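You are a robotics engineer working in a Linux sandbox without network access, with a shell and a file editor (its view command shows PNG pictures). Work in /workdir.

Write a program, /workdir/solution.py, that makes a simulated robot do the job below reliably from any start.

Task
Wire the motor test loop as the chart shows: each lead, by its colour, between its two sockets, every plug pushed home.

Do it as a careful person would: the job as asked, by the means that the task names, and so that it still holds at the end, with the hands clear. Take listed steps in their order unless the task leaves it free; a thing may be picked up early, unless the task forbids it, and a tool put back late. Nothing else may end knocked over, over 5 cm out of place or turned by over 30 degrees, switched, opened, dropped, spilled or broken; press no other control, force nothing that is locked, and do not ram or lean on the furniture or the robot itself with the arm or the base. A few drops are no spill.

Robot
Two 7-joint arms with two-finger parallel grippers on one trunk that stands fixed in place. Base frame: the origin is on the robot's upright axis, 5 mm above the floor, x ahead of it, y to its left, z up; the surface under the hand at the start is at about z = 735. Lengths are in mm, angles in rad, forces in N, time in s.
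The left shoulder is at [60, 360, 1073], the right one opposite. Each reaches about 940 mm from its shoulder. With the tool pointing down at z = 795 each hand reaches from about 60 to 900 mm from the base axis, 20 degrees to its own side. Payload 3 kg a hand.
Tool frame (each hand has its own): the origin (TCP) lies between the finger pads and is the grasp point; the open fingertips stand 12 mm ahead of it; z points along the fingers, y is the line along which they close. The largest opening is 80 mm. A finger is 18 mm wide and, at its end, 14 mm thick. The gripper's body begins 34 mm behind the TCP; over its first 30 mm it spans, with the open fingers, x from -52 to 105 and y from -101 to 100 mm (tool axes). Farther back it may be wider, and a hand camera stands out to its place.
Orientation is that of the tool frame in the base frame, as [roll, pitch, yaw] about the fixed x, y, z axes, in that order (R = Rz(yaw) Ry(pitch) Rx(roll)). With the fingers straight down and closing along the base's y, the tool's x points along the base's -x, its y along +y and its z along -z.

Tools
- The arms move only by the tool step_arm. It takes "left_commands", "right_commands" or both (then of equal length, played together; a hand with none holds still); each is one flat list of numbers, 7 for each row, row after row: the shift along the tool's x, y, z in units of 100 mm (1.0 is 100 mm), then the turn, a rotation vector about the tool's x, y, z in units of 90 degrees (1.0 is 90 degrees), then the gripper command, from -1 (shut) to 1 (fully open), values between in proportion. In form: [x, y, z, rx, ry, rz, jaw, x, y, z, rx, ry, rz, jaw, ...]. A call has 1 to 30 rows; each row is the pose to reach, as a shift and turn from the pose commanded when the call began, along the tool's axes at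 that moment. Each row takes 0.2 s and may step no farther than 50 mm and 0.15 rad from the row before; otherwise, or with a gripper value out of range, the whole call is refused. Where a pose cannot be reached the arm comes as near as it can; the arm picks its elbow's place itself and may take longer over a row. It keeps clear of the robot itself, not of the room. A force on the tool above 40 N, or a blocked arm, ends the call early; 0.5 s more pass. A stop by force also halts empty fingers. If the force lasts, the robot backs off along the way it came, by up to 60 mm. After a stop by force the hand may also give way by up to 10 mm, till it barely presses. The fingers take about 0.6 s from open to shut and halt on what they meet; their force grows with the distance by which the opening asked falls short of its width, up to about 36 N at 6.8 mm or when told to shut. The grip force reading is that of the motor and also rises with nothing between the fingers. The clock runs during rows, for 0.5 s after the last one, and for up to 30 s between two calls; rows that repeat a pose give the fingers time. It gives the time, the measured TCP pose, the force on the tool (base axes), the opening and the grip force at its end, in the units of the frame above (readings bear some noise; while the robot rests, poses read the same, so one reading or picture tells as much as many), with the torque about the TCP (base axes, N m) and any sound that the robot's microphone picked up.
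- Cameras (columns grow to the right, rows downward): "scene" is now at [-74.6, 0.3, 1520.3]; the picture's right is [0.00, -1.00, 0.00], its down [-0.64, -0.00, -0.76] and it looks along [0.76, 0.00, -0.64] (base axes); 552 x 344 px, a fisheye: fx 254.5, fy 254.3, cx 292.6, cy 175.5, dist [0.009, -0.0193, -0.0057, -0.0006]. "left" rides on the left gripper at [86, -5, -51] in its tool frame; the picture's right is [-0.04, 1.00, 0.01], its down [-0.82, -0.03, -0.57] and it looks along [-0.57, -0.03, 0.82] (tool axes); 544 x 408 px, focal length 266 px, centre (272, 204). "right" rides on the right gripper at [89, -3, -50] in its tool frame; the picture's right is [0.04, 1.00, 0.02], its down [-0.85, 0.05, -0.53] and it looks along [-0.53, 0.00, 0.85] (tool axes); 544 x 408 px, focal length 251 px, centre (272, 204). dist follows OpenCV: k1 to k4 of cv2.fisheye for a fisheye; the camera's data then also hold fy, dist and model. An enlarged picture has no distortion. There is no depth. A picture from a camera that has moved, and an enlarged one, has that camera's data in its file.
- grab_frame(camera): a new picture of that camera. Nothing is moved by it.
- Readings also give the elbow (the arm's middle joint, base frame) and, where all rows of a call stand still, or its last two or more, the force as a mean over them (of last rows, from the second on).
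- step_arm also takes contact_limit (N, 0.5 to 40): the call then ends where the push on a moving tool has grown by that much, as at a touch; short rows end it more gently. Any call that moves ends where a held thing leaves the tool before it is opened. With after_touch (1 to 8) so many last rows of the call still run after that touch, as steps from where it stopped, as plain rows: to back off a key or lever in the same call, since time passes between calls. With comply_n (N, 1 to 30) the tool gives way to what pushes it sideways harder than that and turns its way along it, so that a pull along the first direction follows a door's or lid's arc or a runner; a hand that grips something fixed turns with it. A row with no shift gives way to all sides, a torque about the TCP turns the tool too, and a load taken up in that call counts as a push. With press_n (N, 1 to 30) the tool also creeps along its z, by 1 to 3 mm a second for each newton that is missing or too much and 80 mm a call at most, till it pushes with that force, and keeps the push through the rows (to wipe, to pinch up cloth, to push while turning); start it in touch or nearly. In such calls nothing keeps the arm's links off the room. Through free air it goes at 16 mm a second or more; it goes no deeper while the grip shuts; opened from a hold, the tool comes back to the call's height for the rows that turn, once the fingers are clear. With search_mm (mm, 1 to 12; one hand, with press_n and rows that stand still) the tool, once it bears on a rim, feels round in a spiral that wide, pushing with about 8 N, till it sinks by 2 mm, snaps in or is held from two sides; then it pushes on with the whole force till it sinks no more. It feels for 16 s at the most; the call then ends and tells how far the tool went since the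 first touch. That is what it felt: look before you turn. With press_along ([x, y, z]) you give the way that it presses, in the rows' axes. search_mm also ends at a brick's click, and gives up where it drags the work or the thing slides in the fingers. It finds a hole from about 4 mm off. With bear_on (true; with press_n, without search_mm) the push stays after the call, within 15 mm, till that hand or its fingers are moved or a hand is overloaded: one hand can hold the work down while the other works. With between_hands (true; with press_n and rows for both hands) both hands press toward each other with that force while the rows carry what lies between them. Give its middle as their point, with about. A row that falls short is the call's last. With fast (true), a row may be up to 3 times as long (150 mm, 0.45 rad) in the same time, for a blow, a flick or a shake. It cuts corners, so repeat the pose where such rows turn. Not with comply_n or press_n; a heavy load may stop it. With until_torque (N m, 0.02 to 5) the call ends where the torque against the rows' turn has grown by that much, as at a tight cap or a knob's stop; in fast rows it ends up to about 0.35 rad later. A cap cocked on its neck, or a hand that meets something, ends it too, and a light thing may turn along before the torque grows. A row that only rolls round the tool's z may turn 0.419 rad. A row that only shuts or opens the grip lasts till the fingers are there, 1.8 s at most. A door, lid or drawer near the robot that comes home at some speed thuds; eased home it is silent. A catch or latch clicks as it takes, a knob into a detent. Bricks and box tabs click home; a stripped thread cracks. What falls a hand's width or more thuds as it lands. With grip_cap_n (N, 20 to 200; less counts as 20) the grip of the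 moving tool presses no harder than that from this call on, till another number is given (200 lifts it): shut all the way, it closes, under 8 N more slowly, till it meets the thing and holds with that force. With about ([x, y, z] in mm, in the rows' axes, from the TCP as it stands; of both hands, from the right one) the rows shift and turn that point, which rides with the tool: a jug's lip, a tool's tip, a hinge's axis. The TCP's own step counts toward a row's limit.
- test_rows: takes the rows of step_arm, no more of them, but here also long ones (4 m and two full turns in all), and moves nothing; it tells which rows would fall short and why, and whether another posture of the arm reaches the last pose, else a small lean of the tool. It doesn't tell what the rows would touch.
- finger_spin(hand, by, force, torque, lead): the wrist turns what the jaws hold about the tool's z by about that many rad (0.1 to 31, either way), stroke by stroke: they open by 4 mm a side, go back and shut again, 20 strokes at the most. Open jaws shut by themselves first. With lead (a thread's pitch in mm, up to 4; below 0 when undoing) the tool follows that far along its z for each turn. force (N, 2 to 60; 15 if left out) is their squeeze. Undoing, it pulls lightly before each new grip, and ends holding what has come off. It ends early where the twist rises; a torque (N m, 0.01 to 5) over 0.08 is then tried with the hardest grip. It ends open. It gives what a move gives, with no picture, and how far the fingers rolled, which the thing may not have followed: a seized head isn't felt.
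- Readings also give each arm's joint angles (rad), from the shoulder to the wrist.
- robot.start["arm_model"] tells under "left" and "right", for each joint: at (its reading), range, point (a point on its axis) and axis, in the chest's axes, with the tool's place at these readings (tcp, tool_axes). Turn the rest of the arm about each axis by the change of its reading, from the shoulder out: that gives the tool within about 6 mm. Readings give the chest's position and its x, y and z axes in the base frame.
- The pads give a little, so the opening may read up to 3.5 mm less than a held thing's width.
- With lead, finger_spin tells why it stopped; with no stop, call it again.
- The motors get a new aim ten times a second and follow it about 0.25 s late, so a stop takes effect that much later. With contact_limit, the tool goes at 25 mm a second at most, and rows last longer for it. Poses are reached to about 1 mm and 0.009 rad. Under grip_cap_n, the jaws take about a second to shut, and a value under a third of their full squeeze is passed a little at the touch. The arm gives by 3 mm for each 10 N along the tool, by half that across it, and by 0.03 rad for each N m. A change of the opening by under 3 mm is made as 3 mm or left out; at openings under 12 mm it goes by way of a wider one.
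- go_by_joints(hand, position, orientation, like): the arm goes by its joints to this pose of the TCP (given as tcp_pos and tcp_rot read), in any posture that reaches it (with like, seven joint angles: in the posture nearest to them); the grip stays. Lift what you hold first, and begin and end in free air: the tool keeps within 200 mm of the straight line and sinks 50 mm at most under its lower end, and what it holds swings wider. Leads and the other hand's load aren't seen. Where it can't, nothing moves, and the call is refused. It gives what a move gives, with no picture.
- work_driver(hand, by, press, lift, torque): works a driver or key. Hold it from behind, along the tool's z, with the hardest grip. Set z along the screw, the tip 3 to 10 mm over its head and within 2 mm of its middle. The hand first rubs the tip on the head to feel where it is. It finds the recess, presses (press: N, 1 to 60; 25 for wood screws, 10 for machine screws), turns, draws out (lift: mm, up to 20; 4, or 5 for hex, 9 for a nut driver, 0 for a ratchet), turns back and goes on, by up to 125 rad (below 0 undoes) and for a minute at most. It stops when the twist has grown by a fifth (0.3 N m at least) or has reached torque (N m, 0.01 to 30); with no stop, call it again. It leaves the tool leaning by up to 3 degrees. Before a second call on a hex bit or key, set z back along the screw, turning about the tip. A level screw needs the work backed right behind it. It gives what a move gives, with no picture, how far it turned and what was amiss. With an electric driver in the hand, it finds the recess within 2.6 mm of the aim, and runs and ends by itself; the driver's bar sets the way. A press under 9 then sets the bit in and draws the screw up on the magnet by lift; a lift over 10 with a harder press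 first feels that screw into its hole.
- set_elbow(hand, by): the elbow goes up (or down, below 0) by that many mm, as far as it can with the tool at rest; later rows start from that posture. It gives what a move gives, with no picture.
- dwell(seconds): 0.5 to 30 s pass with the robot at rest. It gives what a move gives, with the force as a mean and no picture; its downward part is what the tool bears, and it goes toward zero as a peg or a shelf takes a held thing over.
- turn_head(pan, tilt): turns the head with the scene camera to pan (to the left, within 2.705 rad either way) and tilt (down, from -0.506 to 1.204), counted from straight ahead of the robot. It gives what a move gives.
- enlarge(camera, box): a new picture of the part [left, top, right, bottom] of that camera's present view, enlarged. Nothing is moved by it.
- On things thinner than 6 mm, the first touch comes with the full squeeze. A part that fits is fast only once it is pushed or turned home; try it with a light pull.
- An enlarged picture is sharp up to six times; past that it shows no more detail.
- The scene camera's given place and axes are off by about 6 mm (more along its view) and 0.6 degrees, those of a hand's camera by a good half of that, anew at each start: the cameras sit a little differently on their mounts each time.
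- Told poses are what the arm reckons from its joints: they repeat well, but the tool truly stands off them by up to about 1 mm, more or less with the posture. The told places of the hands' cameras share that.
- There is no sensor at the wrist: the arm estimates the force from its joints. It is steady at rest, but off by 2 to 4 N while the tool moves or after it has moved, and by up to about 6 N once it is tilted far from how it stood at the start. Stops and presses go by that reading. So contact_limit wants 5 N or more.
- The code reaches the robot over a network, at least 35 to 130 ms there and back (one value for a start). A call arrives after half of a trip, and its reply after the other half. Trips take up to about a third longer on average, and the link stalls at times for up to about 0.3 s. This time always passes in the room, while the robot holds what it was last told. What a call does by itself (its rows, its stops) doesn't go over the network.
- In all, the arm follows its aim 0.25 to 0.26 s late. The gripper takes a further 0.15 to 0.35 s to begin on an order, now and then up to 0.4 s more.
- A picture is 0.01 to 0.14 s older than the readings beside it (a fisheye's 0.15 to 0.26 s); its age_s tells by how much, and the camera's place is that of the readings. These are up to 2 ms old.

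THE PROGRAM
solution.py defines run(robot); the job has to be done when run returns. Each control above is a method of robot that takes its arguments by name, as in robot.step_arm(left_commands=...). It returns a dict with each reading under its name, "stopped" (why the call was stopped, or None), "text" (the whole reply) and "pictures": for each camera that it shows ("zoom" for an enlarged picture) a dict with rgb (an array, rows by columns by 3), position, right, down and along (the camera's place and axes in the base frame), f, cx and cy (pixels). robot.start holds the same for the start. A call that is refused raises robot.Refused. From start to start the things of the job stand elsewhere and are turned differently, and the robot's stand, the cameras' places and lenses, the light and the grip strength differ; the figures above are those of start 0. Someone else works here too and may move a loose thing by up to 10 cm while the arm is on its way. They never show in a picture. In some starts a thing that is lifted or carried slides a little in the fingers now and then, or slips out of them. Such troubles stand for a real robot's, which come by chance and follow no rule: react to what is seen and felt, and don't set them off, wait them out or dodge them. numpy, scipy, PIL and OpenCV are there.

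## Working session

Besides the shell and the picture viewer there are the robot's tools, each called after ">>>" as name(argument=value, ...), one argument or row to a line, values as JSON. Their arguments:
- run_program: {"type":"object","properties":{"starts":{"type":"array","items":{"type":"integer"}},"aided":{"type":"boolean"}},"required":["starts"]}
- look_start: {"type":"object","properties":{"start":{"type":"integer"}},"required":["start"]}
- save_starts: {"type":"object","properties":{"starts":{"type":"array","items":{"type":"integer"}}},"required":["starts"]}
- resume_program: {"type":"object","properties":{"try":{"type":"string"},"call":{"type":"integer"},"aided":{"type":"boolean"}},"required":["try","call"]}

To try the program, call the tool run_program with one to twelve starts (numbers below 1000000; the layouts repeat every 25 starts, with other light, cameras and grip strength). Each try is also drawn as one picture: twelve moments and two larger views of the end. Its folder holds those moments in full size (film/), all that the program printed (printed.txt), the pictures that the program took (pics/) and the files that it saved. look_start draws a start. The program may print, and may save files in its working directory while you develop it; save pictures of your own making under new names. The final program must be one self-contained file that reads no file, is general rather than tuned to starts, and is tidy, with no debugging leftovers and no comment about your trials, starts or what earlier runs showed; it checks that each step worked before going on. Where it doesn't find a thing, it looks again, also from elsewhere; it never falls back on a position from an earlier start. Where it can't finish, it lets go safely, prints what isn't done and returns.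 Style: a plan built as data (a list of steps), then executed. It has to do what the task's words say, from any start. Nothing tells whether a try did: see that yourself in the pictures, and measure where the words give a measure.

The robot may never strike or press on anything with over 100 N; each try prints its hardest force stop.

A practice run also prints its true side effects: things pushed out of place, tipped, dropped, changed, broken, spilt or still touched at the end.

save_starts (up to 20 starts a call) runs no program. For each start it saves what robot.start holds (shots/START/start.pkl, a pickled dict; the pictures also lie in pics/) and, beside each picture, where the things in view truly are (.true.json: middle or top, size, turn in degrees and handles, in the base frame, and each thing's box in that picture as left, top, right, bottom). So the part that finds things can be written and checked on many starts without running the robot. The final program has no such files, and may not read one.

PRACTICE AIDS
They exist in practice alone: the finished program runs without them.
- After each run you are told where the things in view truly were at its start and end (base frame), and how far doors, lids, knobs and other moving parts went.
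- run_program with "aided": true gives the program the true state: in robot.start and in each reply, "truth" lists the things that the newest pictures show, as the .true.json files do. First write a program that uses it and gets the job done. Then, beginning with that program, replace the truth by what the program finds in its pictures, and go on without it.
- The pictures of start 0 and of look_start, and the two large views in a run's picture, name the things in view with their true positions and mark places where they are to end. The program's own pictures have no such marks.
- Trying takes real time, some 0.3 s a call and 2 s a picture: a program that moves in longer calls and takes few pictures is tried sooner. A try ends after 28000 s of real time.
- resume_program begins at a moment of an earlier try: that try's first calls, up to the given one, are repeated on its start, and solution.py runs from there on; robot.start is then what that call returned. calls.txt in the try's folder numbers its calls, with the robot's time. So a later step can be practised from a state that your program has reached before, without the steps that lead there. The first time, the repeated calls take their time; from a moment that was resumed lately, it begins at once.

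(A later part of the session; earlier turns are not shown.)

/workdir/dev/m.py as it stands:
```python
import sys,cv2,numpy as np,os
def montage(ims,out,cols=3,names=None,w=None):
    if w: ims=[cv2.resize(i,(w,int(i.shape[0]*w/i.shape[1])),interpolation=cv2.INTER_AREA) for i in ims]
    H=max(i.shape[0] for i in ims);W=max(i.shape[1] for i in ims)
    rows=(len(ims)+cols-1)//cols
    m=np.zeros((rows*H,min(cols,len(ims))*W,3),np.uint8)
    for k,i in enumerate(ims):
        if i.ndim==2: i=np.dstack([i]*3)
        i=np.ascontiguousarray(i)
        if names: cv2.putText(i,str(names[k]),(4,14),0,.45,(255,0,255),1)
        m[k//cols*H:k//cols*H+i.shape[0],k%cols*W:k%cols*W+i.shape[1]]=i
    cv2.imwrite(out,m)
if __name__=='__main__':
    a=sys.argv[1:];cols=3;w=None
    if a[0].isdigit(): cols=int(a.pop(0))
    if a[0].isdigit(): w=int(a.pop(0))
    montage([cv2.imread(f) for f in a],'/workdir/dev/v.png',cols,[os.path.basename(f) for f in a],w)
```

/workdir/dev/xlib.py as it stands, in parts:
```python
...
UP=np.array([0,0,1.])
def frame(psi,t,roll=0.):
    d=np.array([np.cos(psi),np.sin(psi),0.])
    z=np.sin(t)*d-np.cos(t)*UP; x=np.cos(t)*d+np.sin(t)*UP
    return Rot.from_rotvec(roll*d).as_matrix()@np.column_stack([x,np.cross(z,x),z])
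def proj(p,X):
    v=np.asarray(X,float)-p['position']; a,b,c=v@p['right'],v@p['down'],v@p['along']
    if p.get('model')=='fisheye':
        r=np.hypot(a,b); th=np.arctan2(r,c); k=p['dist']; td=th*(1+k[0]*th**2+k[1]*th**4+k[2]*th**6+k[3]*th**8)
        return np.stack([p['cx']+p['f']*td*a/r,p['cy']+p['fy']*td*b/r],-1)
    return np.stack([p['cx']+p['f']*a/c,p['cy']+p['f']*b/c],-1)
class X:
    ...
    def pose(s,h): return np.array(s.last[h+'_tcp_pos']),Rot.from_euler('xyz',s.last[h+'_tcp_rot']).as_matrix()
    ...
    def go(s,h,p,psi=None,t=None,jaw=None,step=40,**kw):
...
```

>>> run_program(
  starts=[4,7,9,12,15,17],
  aided=true,
)

```text
start 4: the program ran to its end; ended at 33 s after 35 calls; force stops 0; side effects: none; picture: runs/009_start4/film.png
truly, at the start (base frame, mm): red test lead middle [623.0, 292.0, 743.0]; red plug middle [580.0, 531.0, 746.0], turned 93.0 degrees; red plug middle [667.0, 54.0, 746.0], turned -174.0 degrees; yellow test lead middle [569.0, 49.0, 744.0]; yellow plug middle [495.0, 256.0, 746.0], turned -35.0 degrees; yellow plug middle [644.0, -162.0, 746.0], turned 158.0 degrees; green test lead middle [686.0, 151.0, 743.0]; green plug middle [644.0, 374.0, 746.0], turned -26.0 degrees; green plug middle [674.0, -66.0, 746.0], turned 169.0 degrees; blue test lead middle [585.0, 157.0, 743.0]; blue plug middle [557.0, 397.0, 746.0], turned 177.0 degrees; blue plug middle [644.0, -77.0, 746.0], turned 14.0 degrees; black test lead middle [754.0, 151.0, 743.0]; black plug middle [715.0, 388.0, 746.0], turned 179.0 degrees; black plug middle [781.0, -87.0, 746.0], turned -168.0 degrees; orange fuse link middle [598.0, 596.0, 755.0], turned -95.0 degrees
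truly, at the end (base frame, mm): red test lead middle [623.0, 292.0, 743.0]; red plug middle [580.0, 531.0, 746.0], turned 93.0 degrees; red plug middle [667.0, 54.0, 746.0], turned -174.0 degrees; yellow test lead middle [569.0, 49.0, 744.0]; yellow plug middle [495.0, 256.0, 746.0], turned -35.0 degrees; yellow plug middle [644.0, -162.0, 746.0], turned 158.0 degrees; green test lead middle [686.0, 151.0, 743.0]; green plug middle [644.0, 374.0, 746.0], turned -26.0 degrees; green plug middle [674.0, -66.0, 746.0], turned 169.0 degrees; blue test lead middle [585.0, 157.0, 743.0]; blue plug middle [557.0, 397.0, 746.0], turned 177.0 degrees; blue plug middle [644.0, -77.0, 746.0], turned 14.0 degrees; black test lead middle [754.0, 151.0, 743.0]; black plug middle [715.0, 388.0, 746.0], turned 179.0 degrees; black plug middle [781.0, -87.0, 746.0], turned -168.0 degrees; orange fuse link middle [598.0, 596.0, 755.0], turned -95.0 degrees
truly, parts that move: brown spares box lid flap turns from 90 (shut) to 0 (open) degrees: 0 at the start, 0 to 0 on the way, 0 at the end
short left [480.36273615 235.73301929 866.        ] [479.  234.7 866.1] 0.006
short left [718.53553391 363.25126266 866.        ] [717.9 364.5 867.3] 0.01
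short right [ 652.25876062 -138.40354109  866.        ] [ 651.8 -137.2  867. ] 0.002

start 7: the program ran to its end; ended at 33 s after 35 calls; force stops 0; side effects: none; picture: runs/009_start7/film.png
truly, at the start (base frame, mm): red test lead middle [694.0, 27.0, 736.0]; red plug middle [780.0, 256.0, 739.0], turned -2.0 degrees; red plug middle [608.0, -201.0, 739.0], turned 157.0 degrees; yellow test lead middle [565.0, -92.0, 736.0]; yellow plug middle [537.0, 140.0, 739.0], turned -4.0 degrees; yellow plug middle [487.0, -303.0, 739.0], turned 142.0 degrees; green test lead middle [736.0, -93.0, 736.0]; green plug middle [805.0, 116.0, 739.0], turned -17.0 degrees; green plug middle [712.0, -318.0, 739.0], turned 148.0 degrees; blue test lead middle [604.0, -92.0, 736.0]; blue plug middle [649.0, 148.0, 739.0], turned -10.0 degrees; blue plug middle [555.0, -332.0, 739.0], turned 168.0 degrees; black test lead middle [652.0, -155.0, 737.0]; black plug middle [662.0, 55.0, 739.0], turned -70.0 degrees; black plug middle [619.0, -378.0, 739.0], turned -34.0 degrees; orange fuse link middle [725.0, 282.0, 746.0], turned -94.0 degrees
truly, at the end (base frame, mm): red test lead middle [694.0, 27.0, 736.0]; red plug middle [780.0, 256.0, 739.0], turned -2.0 degrees; red plug middle [608.0, -201.0, 739.0], turned 157.0 degrees; yellow test lead middle [565.0, -92.0, 736.0]; yellow plug middle [537.0, 140.0, 739.0], turned -4.0 degrees; yellow plug middle [487.0, -303.0, 739.0], turned 142.0 degrees; green test lead middle [736.0, -93.0, 736.0]; green plug middle [805.0, 116.0, 739.0], turned -17.0 degrees; green plug middle [712.0, -318.0, 739.0], turned 148.0 degrees; blue test lead middle [604.0, -92.0, 736.0]; blue plug middle [649.0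, 148.0, 739.0], turned -10.0 degrees; blue plug middle [555.0, -332.0, 739.0], turned 168.0 degrees; black test lead middle [652.0, -155.0, 737.0]; black plug middle [662.0, 55.0, 739.0], turned -70.0 degrees; black plug middle [619.0, -378.0, 739.0], turned -34.0 degrees; black dimmer knob middle [730.0, 382.0, 742.0], turned -111.0 degrees
truly, parts that move: brown spares box lid flap turns from 90 (shut) to 0 (open) degrees: 0 at the start, 0 to 0 on the way, 0 at the end

start 9: the program ran to its end; ended at 31 s after 32 calls; force stops 0; side effects: none; picture: runs/009_start9/film.png
truly, at the start (base frame, mm): red test lead middle [695.0, 247.0, 739.0]; red plug middle [652.0, 483.0, 741.0], turned -173.0 degrees; red plug middle [818.0, 67.0, 742.0], turned 70.0 degrees; yellow test lead middle [507.0, 155.0, 738.0]; yellow plug middle [522.0, 387.0, 741.0], turned -14.0 degrees; yellow plug middle [595.0, -59.0, 741.0], turned -145.0 degrees; green test lead middle [671.0, 225.0, 739.0]; green plug middle [604.0, 436.0, 741.0], turned 13.0 degrees; green plug middle [743.0, 29.0, 741.0], turned 165.0 degrees; blue test lead middle [665.0, 34.0, 738.0]; blue plug middle [564.0, 242.0, 741.0], turned 32.0 degrees; blue plug middle [691.0, -199.0, 741.0], turned 117.0 degrees; black test lead middle [702.0, 131.0, 740.0]; black plug middle [694.0, 370.0, 741.0], turned 178.0 degrees; black plug middle [740.0, -101.0, 741.0], turned -14.0 degrees; orange fuse link middle [571.0, 569.0, 748.0], turned -73.0 degrees
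truly, at the end (base frame, mm): red test lead middle [695.0, 247.0, 739.0]; red plug middle [652.0, 483.0, 741.0], turned -173.0 degrees; red plug middle [818.0, 67.0, 742.0], turned 70.0 degrees; yellow test lead middle [507.0, 155.0, 738.0]; yellow plug middle [522.0, 387.0, 741.0], turned -14.0 degrees; yellow plug middle [595.0, -59.0, 741.0], turned -145.0 degrees; green test lead middle [671.0, 225.0, 739.0]; green plug middle [604.0, 436.0, 741.0], turned 13.0 degrees; green plug middle [743.0, 29.0, 741.0], turned 165.0 degrees; blue test lead middle [665.0, 34.0, 738.0]; blue plug middle [564.0, 242.0, 741.0], turned 32.0 degrees; blue plug middle [691.0, -199.0, 741.0], turned 117.0 degrees; black test lead middle [702.0, 131.0, 740.0]; black plug middle [694.0, 370.0, 741.0], turned 178.0 degrees; black plug middle [740.0, -101.0, 741.0], turned -14.0 degrees; orange fuse link middle [571.0, 569.0, 748.0], turned -73.0 degrees
short right [749.8680282   53.03809869 861.        ] [697.6  23.9 860.8] 0.28

start 12: the program ran to its end; ended at 36 s after 35 calls; force stops 0; side effects: none; picture: runs/009_start12/film.png
truly, at the start (base frame, mm): red test lead middle [681.0, 68.0, 744.0]; red plug middle [698.0, 277.0, 747.0], turned 26.0 degrees; red plug middle [664.0, -152.0, 747.0], turned -154.0 degrees; yellow test lead middle [504.0, -36.0, 743.0]; yellow plug middle [594.0, 185.0, 747.0], turned -28.0 degrees; yellow plug middle [528.0, -243.0, 747.0], turned -119.0 degrees; green test lead middle [765.0, 80.0, 744.0]; green plug middle [789.0, 322.0, 747.0], turned -3.0 degrees; green plug middle [737.0, -163.0, 747.0], turned 172.0 degrees; blue test lead middle [618.0, -11.0, 744.0]; blue plug middle [630.0, 233.0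, 747.0], turned -1.0 degrees; blue plug middle [604.0, -254.0, 747.0], turned 2.0 degrees; black test lead middle [728.0, -4.0, 744.0]; black plug middle [775.0, 235.0, 747.0], turned 164.0 degrees; black plug middle [684.0, -241.0, 747.0], turned -16.0 degrees; black dimmer knob middle [704.0, 460.0, 750.0], turned -52.0 degrees
truly, at the end (base frame, mm): red test lead middle [681.0, 68.0, 744.0]; red plug middle [698.0, 277.0, 747.0], turned 26.0 degrees; red plug middle [664.0, -152.0, 747.0], turned -154.0 degrees; yellow test lead middle [504.0, -36.0, 743.0]; yellow plug middle [594.0, 185.0, 747.0], turned -28.0 degrees; yellow plug middle [528.0, -243.0, 747.0], turned -119.0 degrees; green test lead middle [765.0, 80.0, 744.0]; green plug middle [789.0, 322.0, 747.0], turned -3.0 degrees; green plug middle [737.0, -163.0, 747.0], turned 172.0 degrees; blue test lead middle [618.0, -11.0, 744.0]; blue plug middle [630.0, 233.0, 747.0], turned -1.0 degrees; blue plug middle [604.0, -254.0, 747.0], turned 2.0 degrees; black test lead middle [728.0, -4.0, 744.0]; black plug middle [775.0, 235.0, 747.0], turned 164.0 degrees; black plug middle [684.0, -241.0, 747.0], turned -16.0 degrees; black dimmer knob middle [704.0, 460.0, 750.0], turned -52.0 degrees
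short left [709.18033989 254.63932023 817.        ] [710.1 254.8 818.7] 0.008
short left [709.18033989 254.63932023 867.        ] [708.9 254.9 865.3] 0.005
short right [ 506.09460228 -230.95203126  867.        ] [ 504.9 -232.1  865.7] 0.005

start 15: the program ran to its end; ended at 34 s after 32 calls; force stops 0; side effects: none; picture: runs/009_start15/film.png
truly, at the start (base frame, mm): red test lead middle [614.0, 283.0, 748.0]; red plug middle [516.0, 505.0, 750.0], turned -156.0 degrees; red plug middle [666.0, 60.0, 750.0], turned -18.0 degrees; yellow test lead middle [516.0, 301.0, 747.0]; yellow plug middle [429.0, 512.0, 750.0], turned 40.0 degrees; yellow plug middle [526.0, 62.0, 750.0], turned -170.0 degrees; green test lead middle [656.0, 238.0, 748.0]; green plug middle [611.0, 461.0, 750.0], turned 158.0 degrees; green plug middle [725.0, 15.0, 750.0], turned -5.0 degrees; blue test lead middle [638.0, 290.0, 748.0]; blue plug middle [616.0, 516.0, 750.0], turned -143.0 degrees; blue plug middle [617.0, 79.0, 750.0], turned -61.0 degrees; black test lead middle [744.0, 151.0, 747.0]; black plug middle [686.0, 389.0, 750.0], turned -168.0 degrees; black plug middle [805.0, -85.0, 750.0], turned 18.0 degrees; orange fuse link middle [558.0, 623.0, 757.0], turned -47.0 degrees
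truly, at the end (base frame, mm): red test lead middle [614.0, 283.0, 748.0]; red plug middle [516.0, 505.0, 750.0], turned -156.0 degrees; red plug middle [666.0, 60.0, 750.0], turned -18.0 degrees; yellow test lead middle [516.0, 301.0, 747.0]; yellow plug middle [429.0, 512.0, 750.0], turned 40.0 degrees; yellow plug middle [526.0, 62.0, 750.0], turned -170.0 degrees; green test lead middle [656.0, 238.0, 748.0]; green plug middle [611.0, 461.0, 750.0], turned 158.0 degrees; green plug middle [725.0, 15.0, 750.0], turned -5.0 degrees; blue test lead middle [638.0, 290.0, 748.0]; blue plug middle [616.0, 516.0, 750.0], turned -143.0 degrees; blue plug middle [617.0, 79.0, 750.0], turned -61.0 degrees; black test lead middle [744.0, 151.0, 747.0]; black plug middle [686.0, 389.0, 750.0], turned -168.0 degrees; black plug middle [805.0, -85.0, 750.0], turned 18.0 degrees; orange fuse link middle [558.0, 623.0, 757.0], turned -47.0 degrees
short right [521.71647063  86.63029387 870.        ] [519.8  85.6 867.8] 0.007
short right [727.16574041  39.9060147  870.        ] [673.5  52.1 870.7] 0.068

start 17: the program ran to its end; ended at 34 s after 33 calls; force stops 0; side effects: none; picture: runs/009_start17/film.png
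truly, at the start (base frame, mm): red test lead middle [666.0, 154.0, 747.0]; red plug middle [631.0, 340.0, 749.0], turned -104.0 degrees; red plug middle [639.0, -55.0, 749.0], turned -138.0 degrees; yellow test lead middle [566.0, 141.0, 746.0]; yellow plug middle [506.0, 344.0, 749.0], turned 59.0 degrees; yellow plug middle [545.0, -82.0, 749.0], turned -146.0 degrees; green test lead middle [744.0, 231.0, 746.0]; green plug middle [663.0, 455.0, 749.0], turned 30.0 degrees; green plug middle [781.0, -9.0, 749.0], turned -170.0 degrees; blue test lead middle [674.0, 107.0, 746.0]; blue plug middle [583.0, 327.0, 749.0], turned 22.0 degrees; blue plug middle [715.0, -109.0, 749.0], turned -26.0 degrees; black test lead middle [727.0, 42.0, 746.0]; black plug middle [658.0, 276.0, 749.0], turned -166.0 degrees; black plug middle [798.0, -191.0, 749.0], turned 22.0 degrees; orange fuse link middle [685.0, 529.0, 757.0], turned -110.0 degrees
truly, at the end (base frame, mm): red test lead middle [666.0, 154.0, 747.0]; red plug middle [631.0, 340.0, 749.0], turned -104.0 degrees; red plug middle [639.0, -55.0, 749.0], turned -138.0 degrees; yellow test lead middle [566.0, 141.0, 746.0]; yellow plug middle [506.0, 344.0, 749.0], turned 59.0 degrees; yellow plug middle [545.0, -82.0, 749.0], turned -146.0 degrees; green test lead middle [744.0, 231.0, 746.0]; green plug middle [663.0, 455.0, 749.0], turned 30.0 degrees; green plug middle [781.0, -9.0, 749.0], turned -170.0 degrees; blue test lead middle [674.0, 107.0, 746.0]; blue plug middle [583.0, 327.0, 749.0], turned 22.0 degrees; blue plug middle [715.0, -109.0, 749.0], turned -26.0 degrees; black test lead middle [727.0, 42.0, 746.0]; black plug middle [658.0, 276.0, 749.0], turned -166.0 degrees; black plug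 middle [798.0, -191.0, 749.0], turned 22.0 degrees; orange fuse link middle [685.0, 529.0, 757.0], turned -110.0 degrees
short left [520.71252793 323.7875899  869.        ] [519.4 323.7 868.2] 0.006
short right [775.45947241  15.37832139 869.        ] [745.3   6.  870.7] 0.045
short right [727.04796874 -87.09460228 869.        ] [742.8   0.9 869. ] 0.726
```

```bash
cd /workdir; cat > dev/t2.py <<'E'
import sys;sys.path.insert(0,'dev')
from xlib import *
from m import montage
ims=[];n=[]
for s in (4,7,9):
    L=pickle.load(open(f'runs/009_start{s}/log.pkl','rb'))
    for k in ('wide','t2','t1'): ims.append(L[k]['rgb'][...,::-1]);n.append(f'{s} {k} f={L[k]["f"]}')
montage(ims,'dev/v.png',3,n)
print(L['q'])
E
python3 dev/t2.py
```

```text
{'left': [-0.037, -0.244, -0.15, 2.313, -0.038, 1.072, -1.731], 'right': [0.501, -0.309, -0.653, 2.313, -0.208, 1.086, -1.604]}
```

View /workdir/dev/v.png

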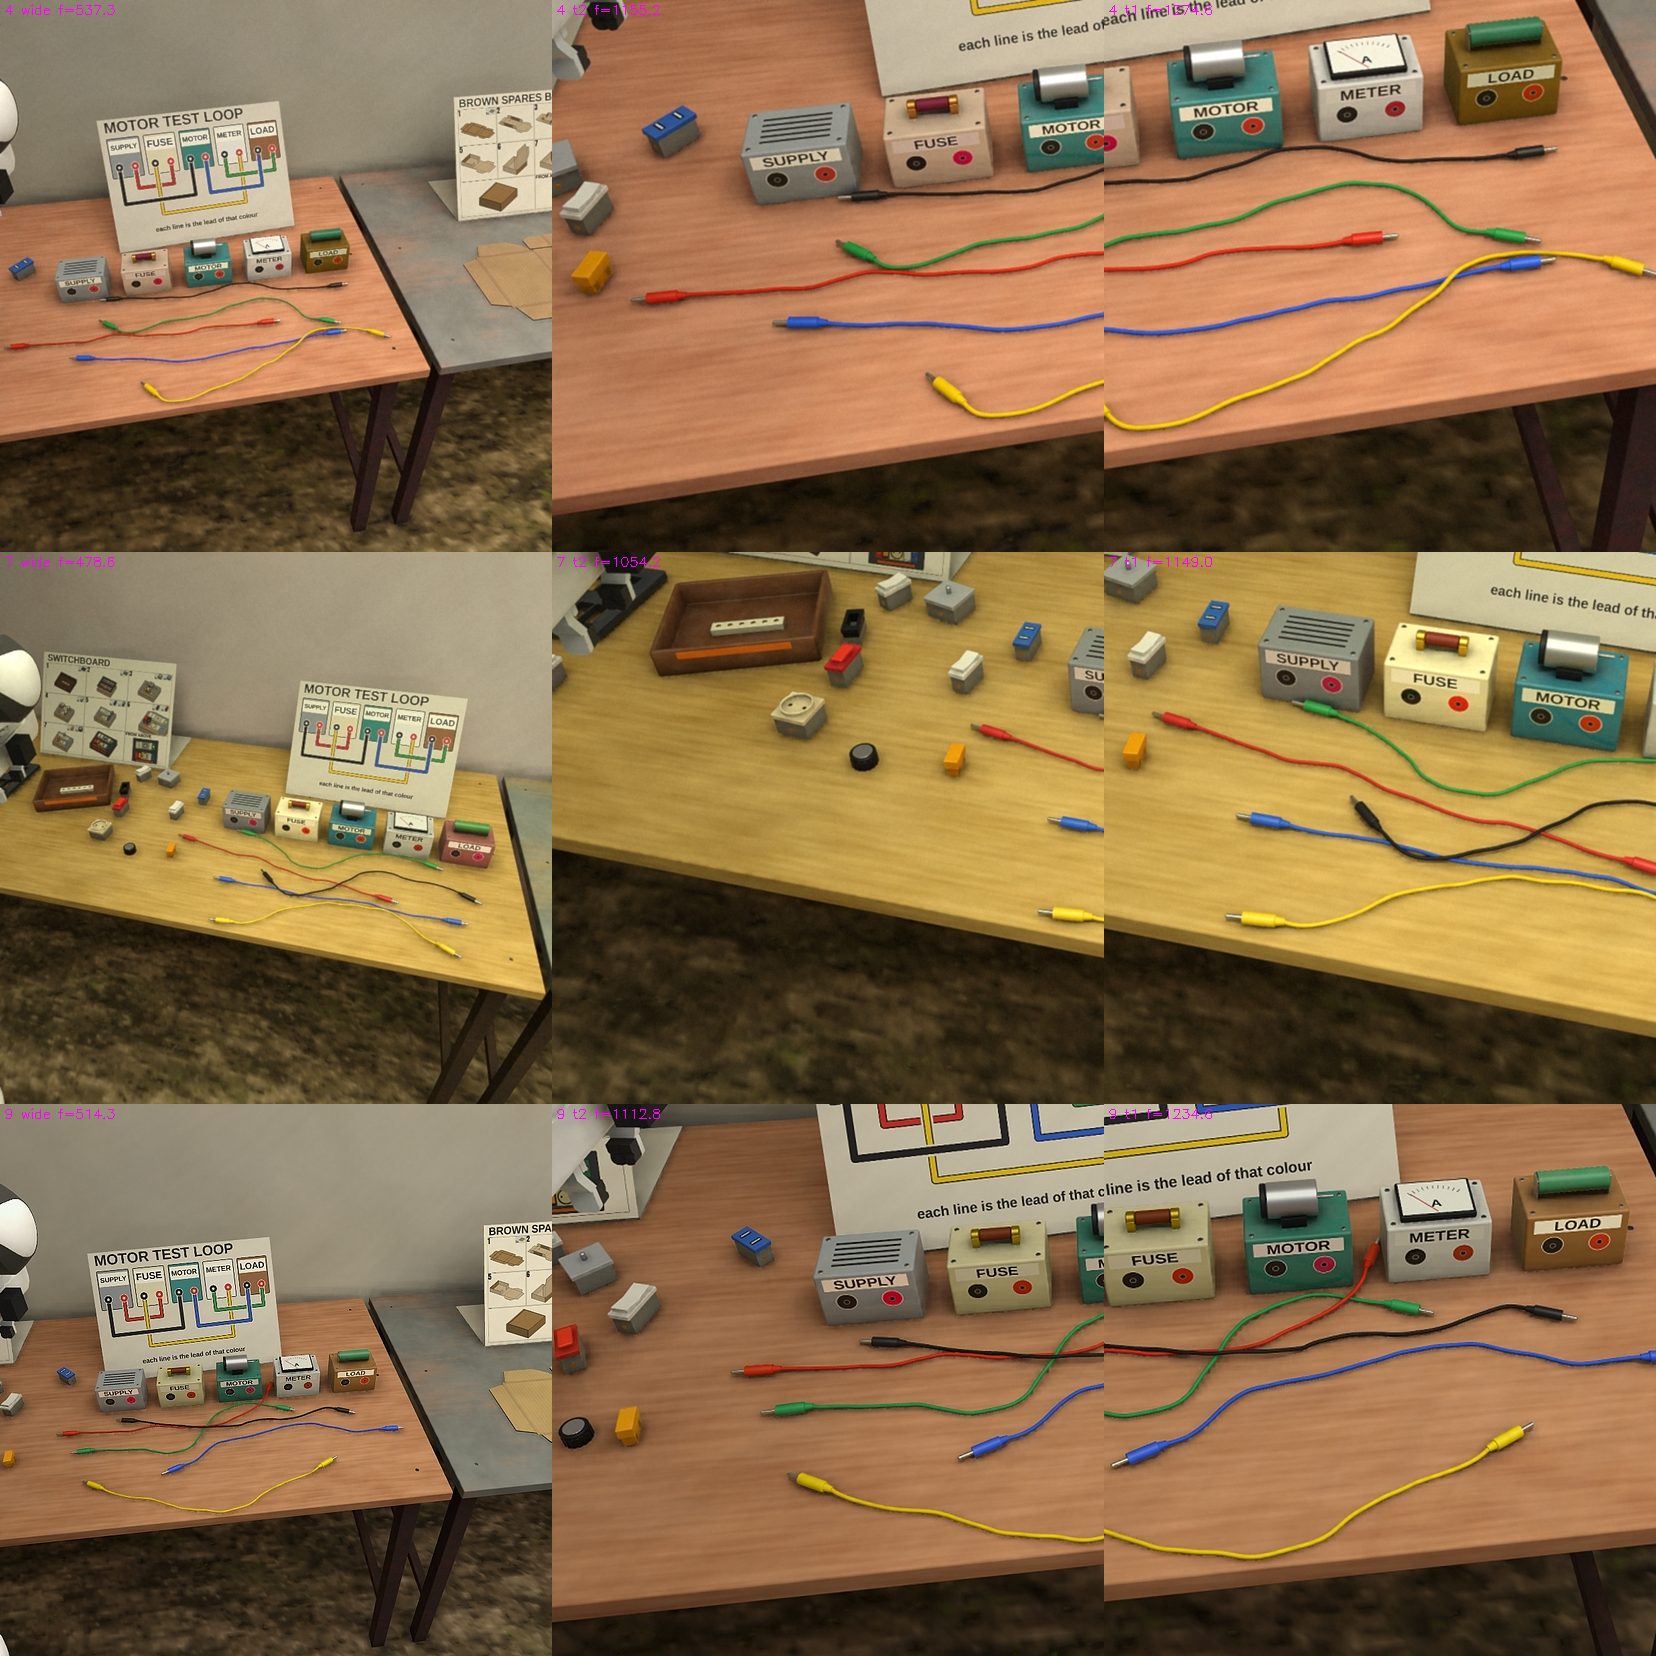

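```bash
cd /workdir && cat > dev/t2.py <<'E'
import sys;sys.path.insert(0,'dev')
from xlib import *
from m import montage
ims=[];n=[]
for s in (7,17,15):
    L=pickle.load(open(f'runs/009_start{s}/log.pkl','rb'))
    for k in ('fin_left','p_left_yellow','p_left_black','p_right_yellow'): ims.append(L[k]['rgb'][...,::-1]);n.append(f'{s} {k} f={L[k]["f"]}')
montage(ims,'dev/v.png',4,n,440)
L=pickle.load(open('runs/007_start0/log.pkl','rb'));p=L['pre']
def hit(p,u,v,z):
    u*=544/480;v*=544/480
    d=p['along']+p['right']*(u-p['cx'])/p['f']+p['down']*(v-p['cy'])/p['f'];return p['position']+d*(z-p['position'][2])/d[2]
for u,v in((244,82),(242,131),(239,226),(236,254),(222,140),(261,140)): print(hit(p,u,v,741).round(1))
E
python3 dev/t2.py
```

```text
[670.9 324.9 741. ]
[669.4 311.  741. ]
[666.6 283.1 741. ]
[665.1 274.7 741. ]
[663.5 308.7 741. ]
[674.6 308.  741. ]
```

View /workdir/dev/v.png

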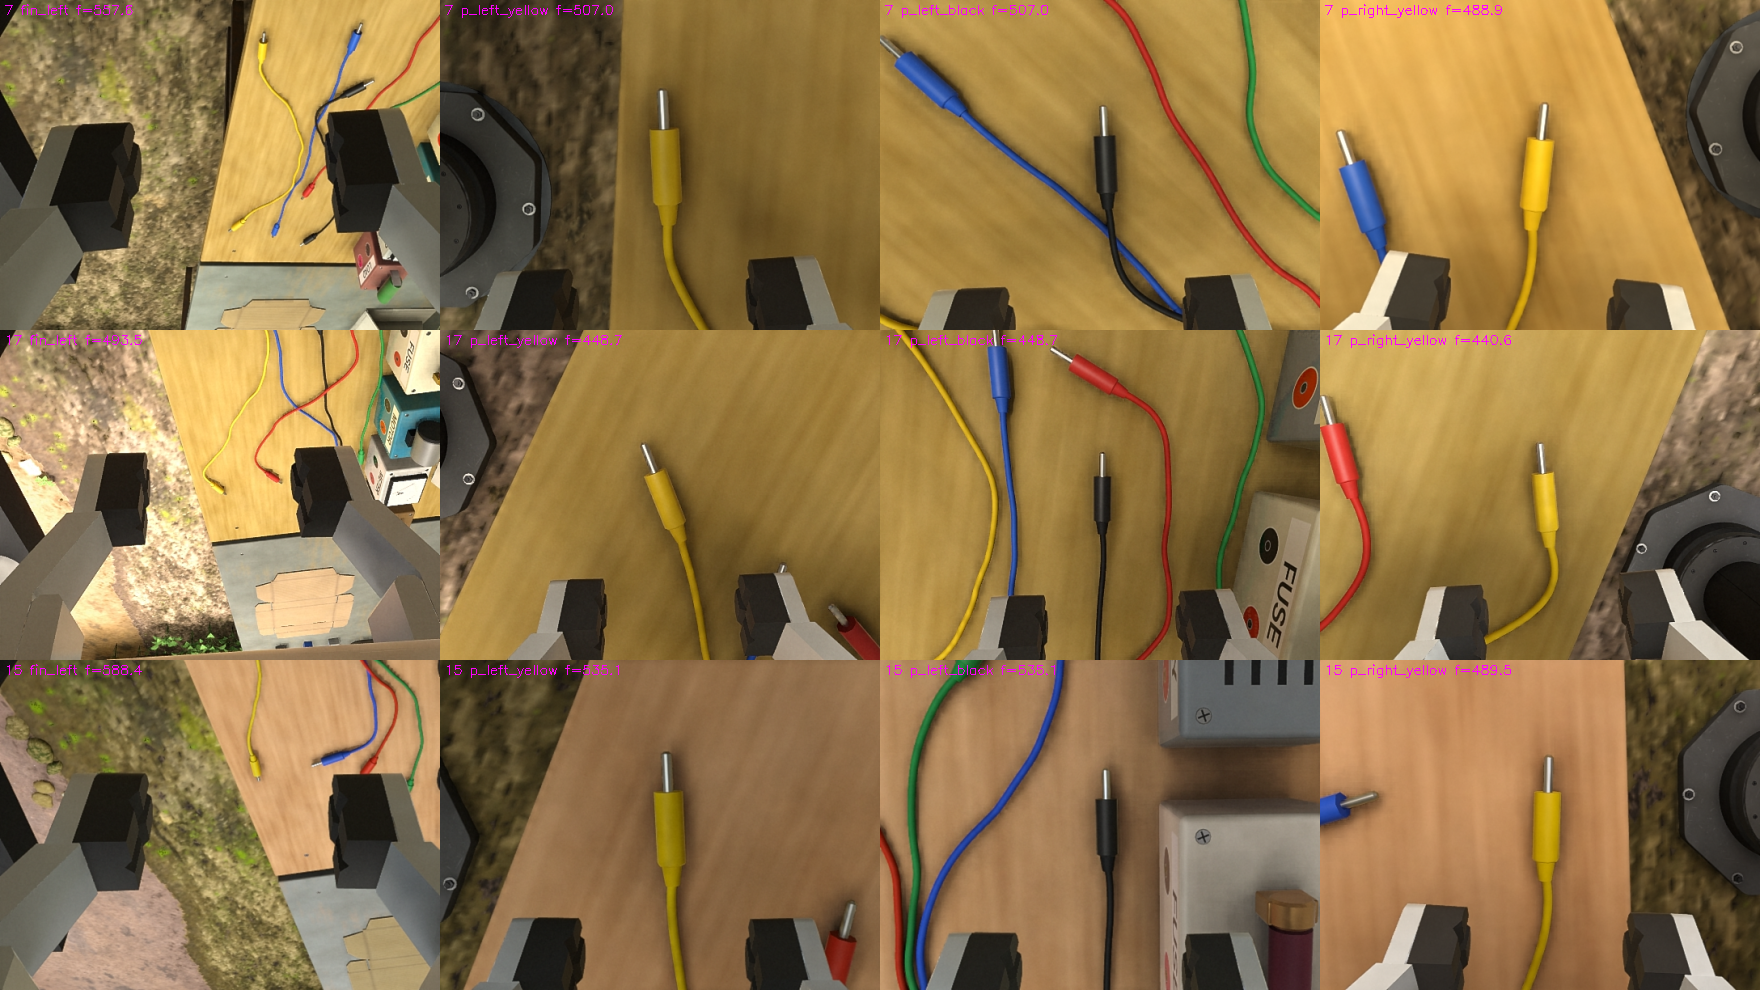

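```bash
cd /workdir && cat > dev/t3.py <<'E'
import sys;sys.path.insert(0,'dev')
from xlib import *
from m import montage
def rect(p,h,y0,y1,z0=-14,z1=20,k=16):
    P,R=p['poses'][h]
    Y,Z=np.meshgrid(np.arange(y0,y1,1/k),np.arange(z1,z0,-1/k))
    W=P+np.stack([Y*0+8.8,Y,Z],-1)@R.T
    uv=proj(p,W).astype(np.float32)-0.5
    im=cv2.remap(p['rgb'],uv[...,0],uv[...,1],cv2.INTER_LINEAR)[...,::-1].copy()
    im=(255*(im/255)**.6).astype(np.uint8)
    for y in range(y0,y1):
        if y%5==0: cv2.line(im,((y-y0)*k,0),((y-y0)*k,999),(0,255,0),1);cv2.putText(im,str(y),((y-y0)*k,12),0,.4,(0,0,255))
    for z in range(z0,z1):
        if z%5==0: cv2.line(im,(0,(z1-z)*k),(999,(z1-z)*k),(0,255,0),1);cv2.putText(im,str(z),(0,(z1-z)*k),0,.4,(0,0,255))
    return im
L=pickle.load(open('runs/007_start0/log.pkl','rb'))
montage([rect(L['fL'],'left',-59,-32),rect(L['f24'],'left',-31,-4),rect(L['f24'],'left',5,32),rect(L['fR'],'left',33,60)],'dev/v.png',4)
E
python3 dev/t3.py
```

```text
(no output)
```

View /workdir/dev/v.png

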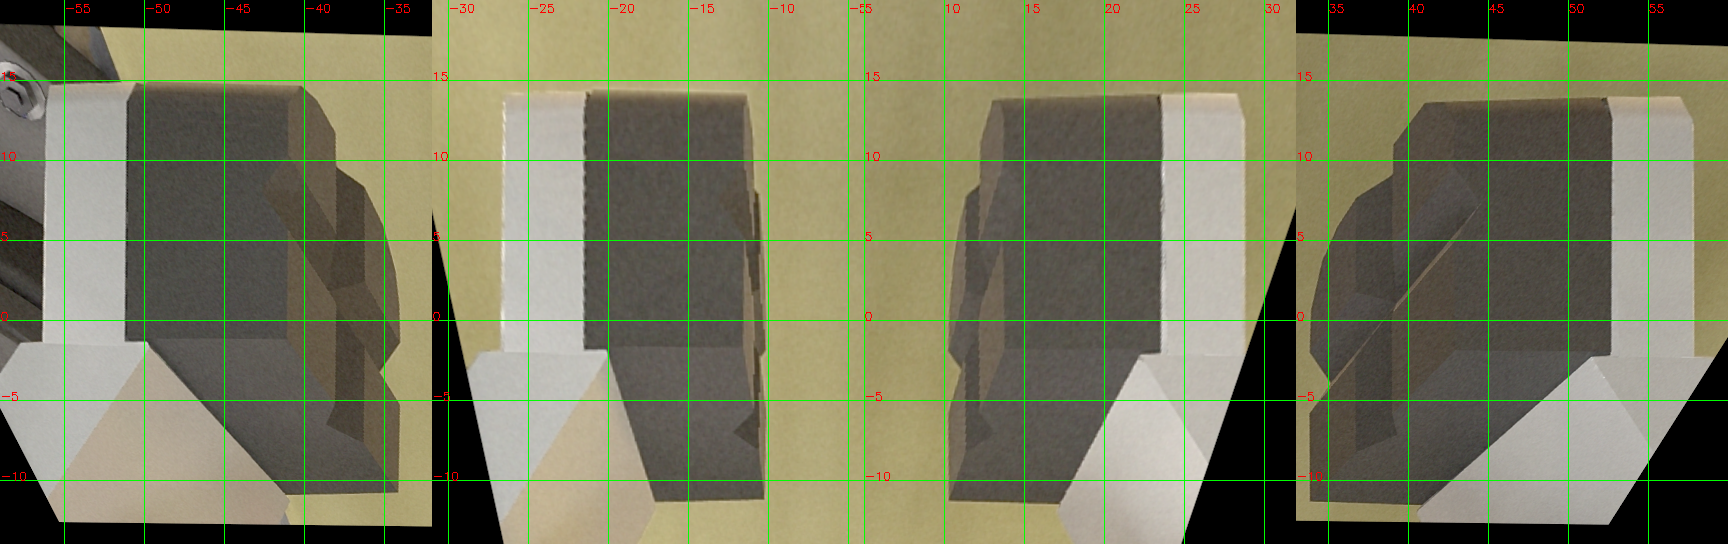

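```bash
cd /workdir && cat > dev/e5.py <<'E'
import re
def exp(x,robot):
    D=np.radians
    x.go('left',[520,450,1080],np.pi/2,0,jaw=40)
    x.go('right',[520,-450,1080],-np.pi/2,0,jaw=40)
    h='left';P,R=x.pose(h);out=[]
    def test(poses):
        c=[]
        for p,r in poses: c+=list(R.T@(p-P)/100)+list(Rot.from_matrix(R.T@r).as_rotvec()/(np.pi/2))+[0]
        r=robot.test_rows(left_commands=[float(v) for v in c])
        m=re.search(r'row (\d+): ([^;]*)',r['text'])
        return (int(m.group(1)),m.group(2)) if m else (None,'')
    t0=time.time();why={}
    for t in (0,30,45):
        out.append('tilt %d'%t)
        for X_ in (480,580,680,780):
            s='x%d '%X_
            for Y in (550,400,250,100,0,-100,-200):
                p=np.array([X_,Y,755.]);a0=int(round(np.degrees(np.arctan2(Y-360,X_-60))/10)*10)+30
                res=[]
                for sg in(-1,1):
                    k,w=test([(p+UP*80,frame(D(a0),D(t)))]+[(p,frame(D(a0+sg*10*i),D(t))) for i in range(25)])
                    res.append('%4s%s'%('all' if k is None else 'no' if k<3 else a0+sg*10*(k-3),why.setdefault(w,chr(97+len(why)))))
                s+='| %d:%s%s '%(Y,*res)
            out.append(s)
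    open('reach.txt','w').write('\n'.join(out)+'\n'+str(why)+str(time.time()-t0))
E
cat dev/xlib.py dev/e5.py > solution.py
```

```text
(no output)
```

>>> run_program(
  starts=[0],
  aided=true,
)

```text
start 0: the program ran to its end; ended at 14 s after 170 calls; force stops 0; side effects: none; picture: runs/010_start0/film.png
truly, at the start (base frame, mm): red test lead middle [628.0, -26.0, 738.0]; red plug middle [672.0, 196.0, 741.0], turned -31.0 degrees; red plug middle [633.0, -252.0, 741.0], turned 165.0 degrees; yellow test lead middle [595.0, 81.0, 739.0]; yellow plug middle [668.0, 297.0, 741.0], turned -3.0 degrees; yellow plug middle [531.0, -109.0, 741.0], turned 136.0 degrees; green test lead middle [740.0, 32.0, 739.0]; green plug middle [799.0, 247.0, 741.0], turned 150.0 degrees; green plug middle [739.0, -190.0, 741.0], turned 137.0 degrees; blue test lead middle [584.0, 27.0, 738.0]; blue plug middle [560.0, 270.0, 741.0], turned 7.0 degrees; blue plug middle [608.0, -215.0, 741.0], turned 13.0 degrees; black test lead middle [706.0, 5.0, 738.0]; black plug middle [766.0, 237.0, 741.0], turned -15.0 degrees; black plug middle [727.0, -225.0, 741.0], turned -140.0 degrees; orange fuse link middle [705.0, 452.0, 749.0], turned -154.0 degrees
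truly, at the end (base frame, mm): red test lead middle [628.0, -26.0, 738.0]; red plug middle [672.0, 196.0, 741.0], turned -31.0 degrees; red plug middle [633.0, -252.0, 741.0], turned 165.0 degrees; yellow test lead middle [595.0, 81.0, 739.0]; yellow plug middle [668.0, 297.0, 741.0], turned -3.0 degrees; yellow plug middle [531.0, -109.0, 741.0], turned 136.0 degrees; green test lead middle [740.0, 32.0, 739.0]; green plug middle [799.0, 247.0, 741.0], turned 150.0 degrees; green plug middle [739.0, -190.0, 741.0], turned 137.0 degrees; blue test lead middle [584.0, 27.0, 738.0]; blue plug middle [560.0, 270.0, 741.0], turned 7.0 degrees; blue plug middle [608.0, -215.0, 741.0], turned 13.0 degrees; black test lead middle [706.0, 5.0, 738.0]; black plug middle [766.0, 237.0, 741.0], turned -15.0 degrees; black plug middle [727.0, -225.0, 741.0], turned -140.0 degrees; orange fuse link middle [705.0, 452.0, 749.0], turned -154.0 degrees
```

```bash
cd /workdir; d=$(ls -d runs/* | tail -1); cat $d/reach.txt
```

```text
tilt 0
x480 | 550: -50a 270a | 400: allb allb | 250: allb allb | 100: allb allb | 0: allb allb | -100: allb allb | -200: allb allb 
x580 | 550: -50a 270a | 400: -70a allb | 250: allb allb | 100: allb allb | 0: allb allb | -100: allb allb | -200: allb allb 
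x680 | 550: -50a 270a | 400: -60a allb | 250: allb allb | 100: allb allb | 0: allb allb | -100: allb allb | -200:  noc  noc 
x780 | 550: -40a 270a | 400: -50a allb | 250: -60d allb | 100: -70d allb | 0:  noc  noc | -100:  noc  noc | -200:  noc  noc 
tilt 30
x480 | 550: -50e 270d | 400: allb allb | 250: allb allb | 100: allb allb | 0: allb allb | -100: allb allb | -200:-200c 100c 
x580 | 550: -40e 270d | 400: -60e allb | 250: -80e allb | 100: allb allb | 0: allb allb | -100:-200c 120c | -200:-150c  60c 
x680 | 550: -40d 270d | 400: -50d allb | 250: -70d allb | 100: allb allb | 0:-160c 100c | -100:-140c  60c | -200: -80c  20c 
x780 | 550: -30d 130c | 400: -50d 130c | 250: -60d 120c | 100: -70d  80c | 0: -70d  50c | -100: -70d  10c | -200:  noc  noc 
tilt 45
x480 | 550: -50e 270d | 400:  10f 270e | 250: -10f allb | 100: allb allb | 0: allb allb | -100: allb allb | -200:-170c  70c 
x580 | 550: -40e 270d | 400: -60e allb | 250: allb allb | 100: allb allb | 0:-200c 130c | -100:-160c  80c | -200:-140c  50c 
x680 | 550: -30e 170c | 400: -50e allb | 250: -60e allb | 100: -70e 110c | 0: -70e  80c | -100: -80c  50c | -200: -70d  20c 
x780 | 550: -30d 120c | 400: -40d 110c | 250: -50d 100c | 100: -60d  70c | 0: -60d  50c | -100: -60d  20c | -200:  noc  noc 
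{'joint 7 at its end (1 is at the shoulder)': 'a', '': 'b', 'the arm is stretched': 'c', 'joint 2, 7 at its end (1 is at the shoulder)': 'd', 'joint 5, 6 at its end (1 is at the shoulder)': 'e', 'joint 5 at its end (1 is at the shoulder)': 'f'}87.52950644493103
```

>>> save_starts(
  starts=[25,26,27,28,29,30,31,32,33,34,35,36,37,38,39,40,41,42,43,44],
)

```text
shots/25: start.pkl, pics/000_scene.true.json, pics/000_right.true.json, pics/000_left.true.json
shots/26: start.pkl, pics/000_scene.true.json, pics/000_right.true.json, pics/000_left.true.json
shots/27: start.pkl, pics/000_scene.true.json, pics/000_right.true.json, pics/000_left.true.json
shots/28: start.pkl, pics/000_scene.true.json, pics/000_right.true.json, pics/000_left.true.json
shots/29: start.pkl, pics/000_scene.true.json, pics/000_right.true.json, pics/000_left.true.json
shots/30: start.pkl, pics/000_scene.true.json, pics/000_right.true.json, pics/000_left.true.json
shots/31: start.pkl, pics/000_scene.true.json, pics/000_right.true.json, pics/000_left.true.json
shots/32: start.pkl, pics/000_scene.true.json, pics/000_right.true.json, pics/000_left.true.json
shots/33: start.pkl, pics/000_scene.true.json, pics/000_right.true.json, pics/000_left.true.json
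shots/34: start.pkl, pics/000_scene.true.json, pics/000_right.true.json, pics/000_left.true.json
shots/35: start.pkl, pics/000_scene.true.json, pics/000_right.true.json, pics/000_left.true.json
shots/36: start.pkl, pics/000_scene.true.json, pics/000_right.true.json, pics/000_left.true.json
shots/37: start.pkl, pics/000_scene.true.json, pics/000_right.true.json, pics/000_left.true.json
shots/38: start.pkl, pics/000_scene.true.json, pics/000_right.true.json, pics/000_left.true.json
shots/39: start.pkl, pics/000_scene.true.json, pics/000_right.true.json, pics/000_left.true.json
shots/40: start.pkl, pics/000_scene.true.json, pics/000_right.true.json, pics/000_left.true.json
shots/41: start.pkl, pics/000_scene.true.json, pics/000_right.true.json, pics/000_left.true.json
shots/42: start.pkl, pics/000_scene.true.json, pics/000_right.true.json, pics/000_left.true.json
shots/43: start.pkl, pics/000_scene.true.json, pics/000_right.true.json, pics/000_left.true.json
shots/44: start.pkl, pics/000_scene.true.json, pics/000_right.true.json, pics/000_left.true.json
```

```bash
cd /workdir && cat > dev/t4.py <<'E'
import sys,json;sys.path.insert(0,'dev')
from xlib import *
from m import montage
np.set_printoptions(precision=2,suppress=True,linewidth=200)
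S={};ims=[];nm=[]
for s in range(45):
    d=pickle.load(open(f'shots/{s}/start.pkl','rb'))
    T=json.load(open(f'shots/{s}/pics/000_scene.true.json'))['things']
    if s in(0,25,1,26): print(s,[o['centre'] for o in T if 'plug' in o['name']][:4])
    for c in('left','right'):
        p=d['pictures'][c];im=p['rgb'].astype(float)
        for o in T:
            if 'plug' not in o['name'] or (o['centre'][1]>100)!=(c=='left'): continue
            u,v=proj(p,o['centre']).astype(int)
            if not(24<u<520 and 24<v<280): continue
            w=im[v-12:v+13,u-12:u+13];tb=np.median(w.reshape(-1,3),0)
            w=cv2.blur(im,(3,3))[v-6:v+7,u-6:u+7].reshape(-1,3);l=np.log(w+12);col=o['name'].split()[0]
            sc={'red':l[:,0]-l[:,1],'green':l[:,1]-l[:,0],'blue':l[:,2]-l[:,0],'yellow':2*l[:,1]-l[:,2],'black':-l[:,0]}[col]
            q=w[sc.argmax()];f=lambda q:[np.log((q[0]+12)/(q[1]+12)),np.log((q[2]+12)/(q[1]+12))]
            S.setdefault(col,[]).append(f(q)+[np.log((q.max()+12)/(tb.max()+12)),f(q)[1]-f(tb)[1]]);S.setdefault('table',[]).append(f(tb)+[tb.max(),0])
            if col=='yellow': ims.append((f(q)[1]-f(tb)[1],cv2.resize(p['rgb'][v-24:v+24,u-24:u+24,::-1],None,fx=3,fy=3),f'{s}{c[0]}'))
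for k,v in S.items(): print(k,np.percentile(v,[0,5,50,95,100],axis=0).T.round(2).tolist())
ims.sort(key=lambda a:-a[0]);montage([i[1] for i in ims[:20]],'dev/v.png',10,['%s %.2f'%(i[2],i[0]) for i in ims[:20]])
E
python3 dev/t4.py
```

```text
0 [[672.0, 196.0, 741.0], [633.0, -252.0, 741.0], [668.0, 297.0, 741.0], [531.0, -109.0, 741.0]]
1 [[765.0, 310.0, 738.0], [652.0, -154.0, 738.0], [620.0, 200.0, 738.0], [522.0, -223.0, 738.0]]
25 [[672.0, 196.0, 741.0], [633.0, -252.0, 741.0], [668.0, 297.0, 741.0], [531.0, -109.0, 741.0]]
26 [[765.0, 310.0, 738.0], [652.0, -154.0, 738.0], [620.0, 200.0, 738.0], [522.0, -223.0, 738.0]]
red [[0.69, 0.83, 1.06, 1.32, 1.46], [-0.73, -0.49, -0.19, 0.1, 0.16], [-0.21, -0.09, 0.1, 0.25, 0.33], [-0.18, -0.1, 0.16, 0.48, 0.79]]
table [[-0.13, 0.02, 0.19, 0.36, 0.54], [-0.99, -0.69, -0.35, -0.17, -0.05], [77.0, 112.0, 153.0, 196.0, 249.0], [0.0, 0.0, 0.0, 0.0, 0.0]]
yellow [[0.02, 0.06, 0.16, 0.26, 0.34], [-2.21, -1.81, -1.28, -0.92, -0.76], [0.07, 0.14, 0.29, 0.49, 0.58], [-1.53, -1.33, -0.77, -0.45, -0.21]]
green [[-1.03, -0.87, -0.69, -0.5, -0.42], [-0.82, -0.76, -0.6, -0.42, -0.38], [-0.44, -0.31, -0.04, 0.28, 0.3], [-0.52, -0.43, -0.24, 0.03, 0.2]]
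blue [[-0.76, -0.54, -0.36, -0.22, -0.08], [0.41, 0.49, 0.61, 0.73, 0.76], [-0.24, -0.09, 0.19, 0.38, 0.49], [0.63, 0.72, 0.87, 1.18, 1.34]]
black [[-0.27, 0.01, 0.11, 0.3, 0.34], [-0.59, -0.35, -0.18, -0.05, 0.0], [-1.45, -1.33, -0.96, -0.68, -0.43], [-0.1, 0.02, 0.16, 0.36, 0.46]]
```

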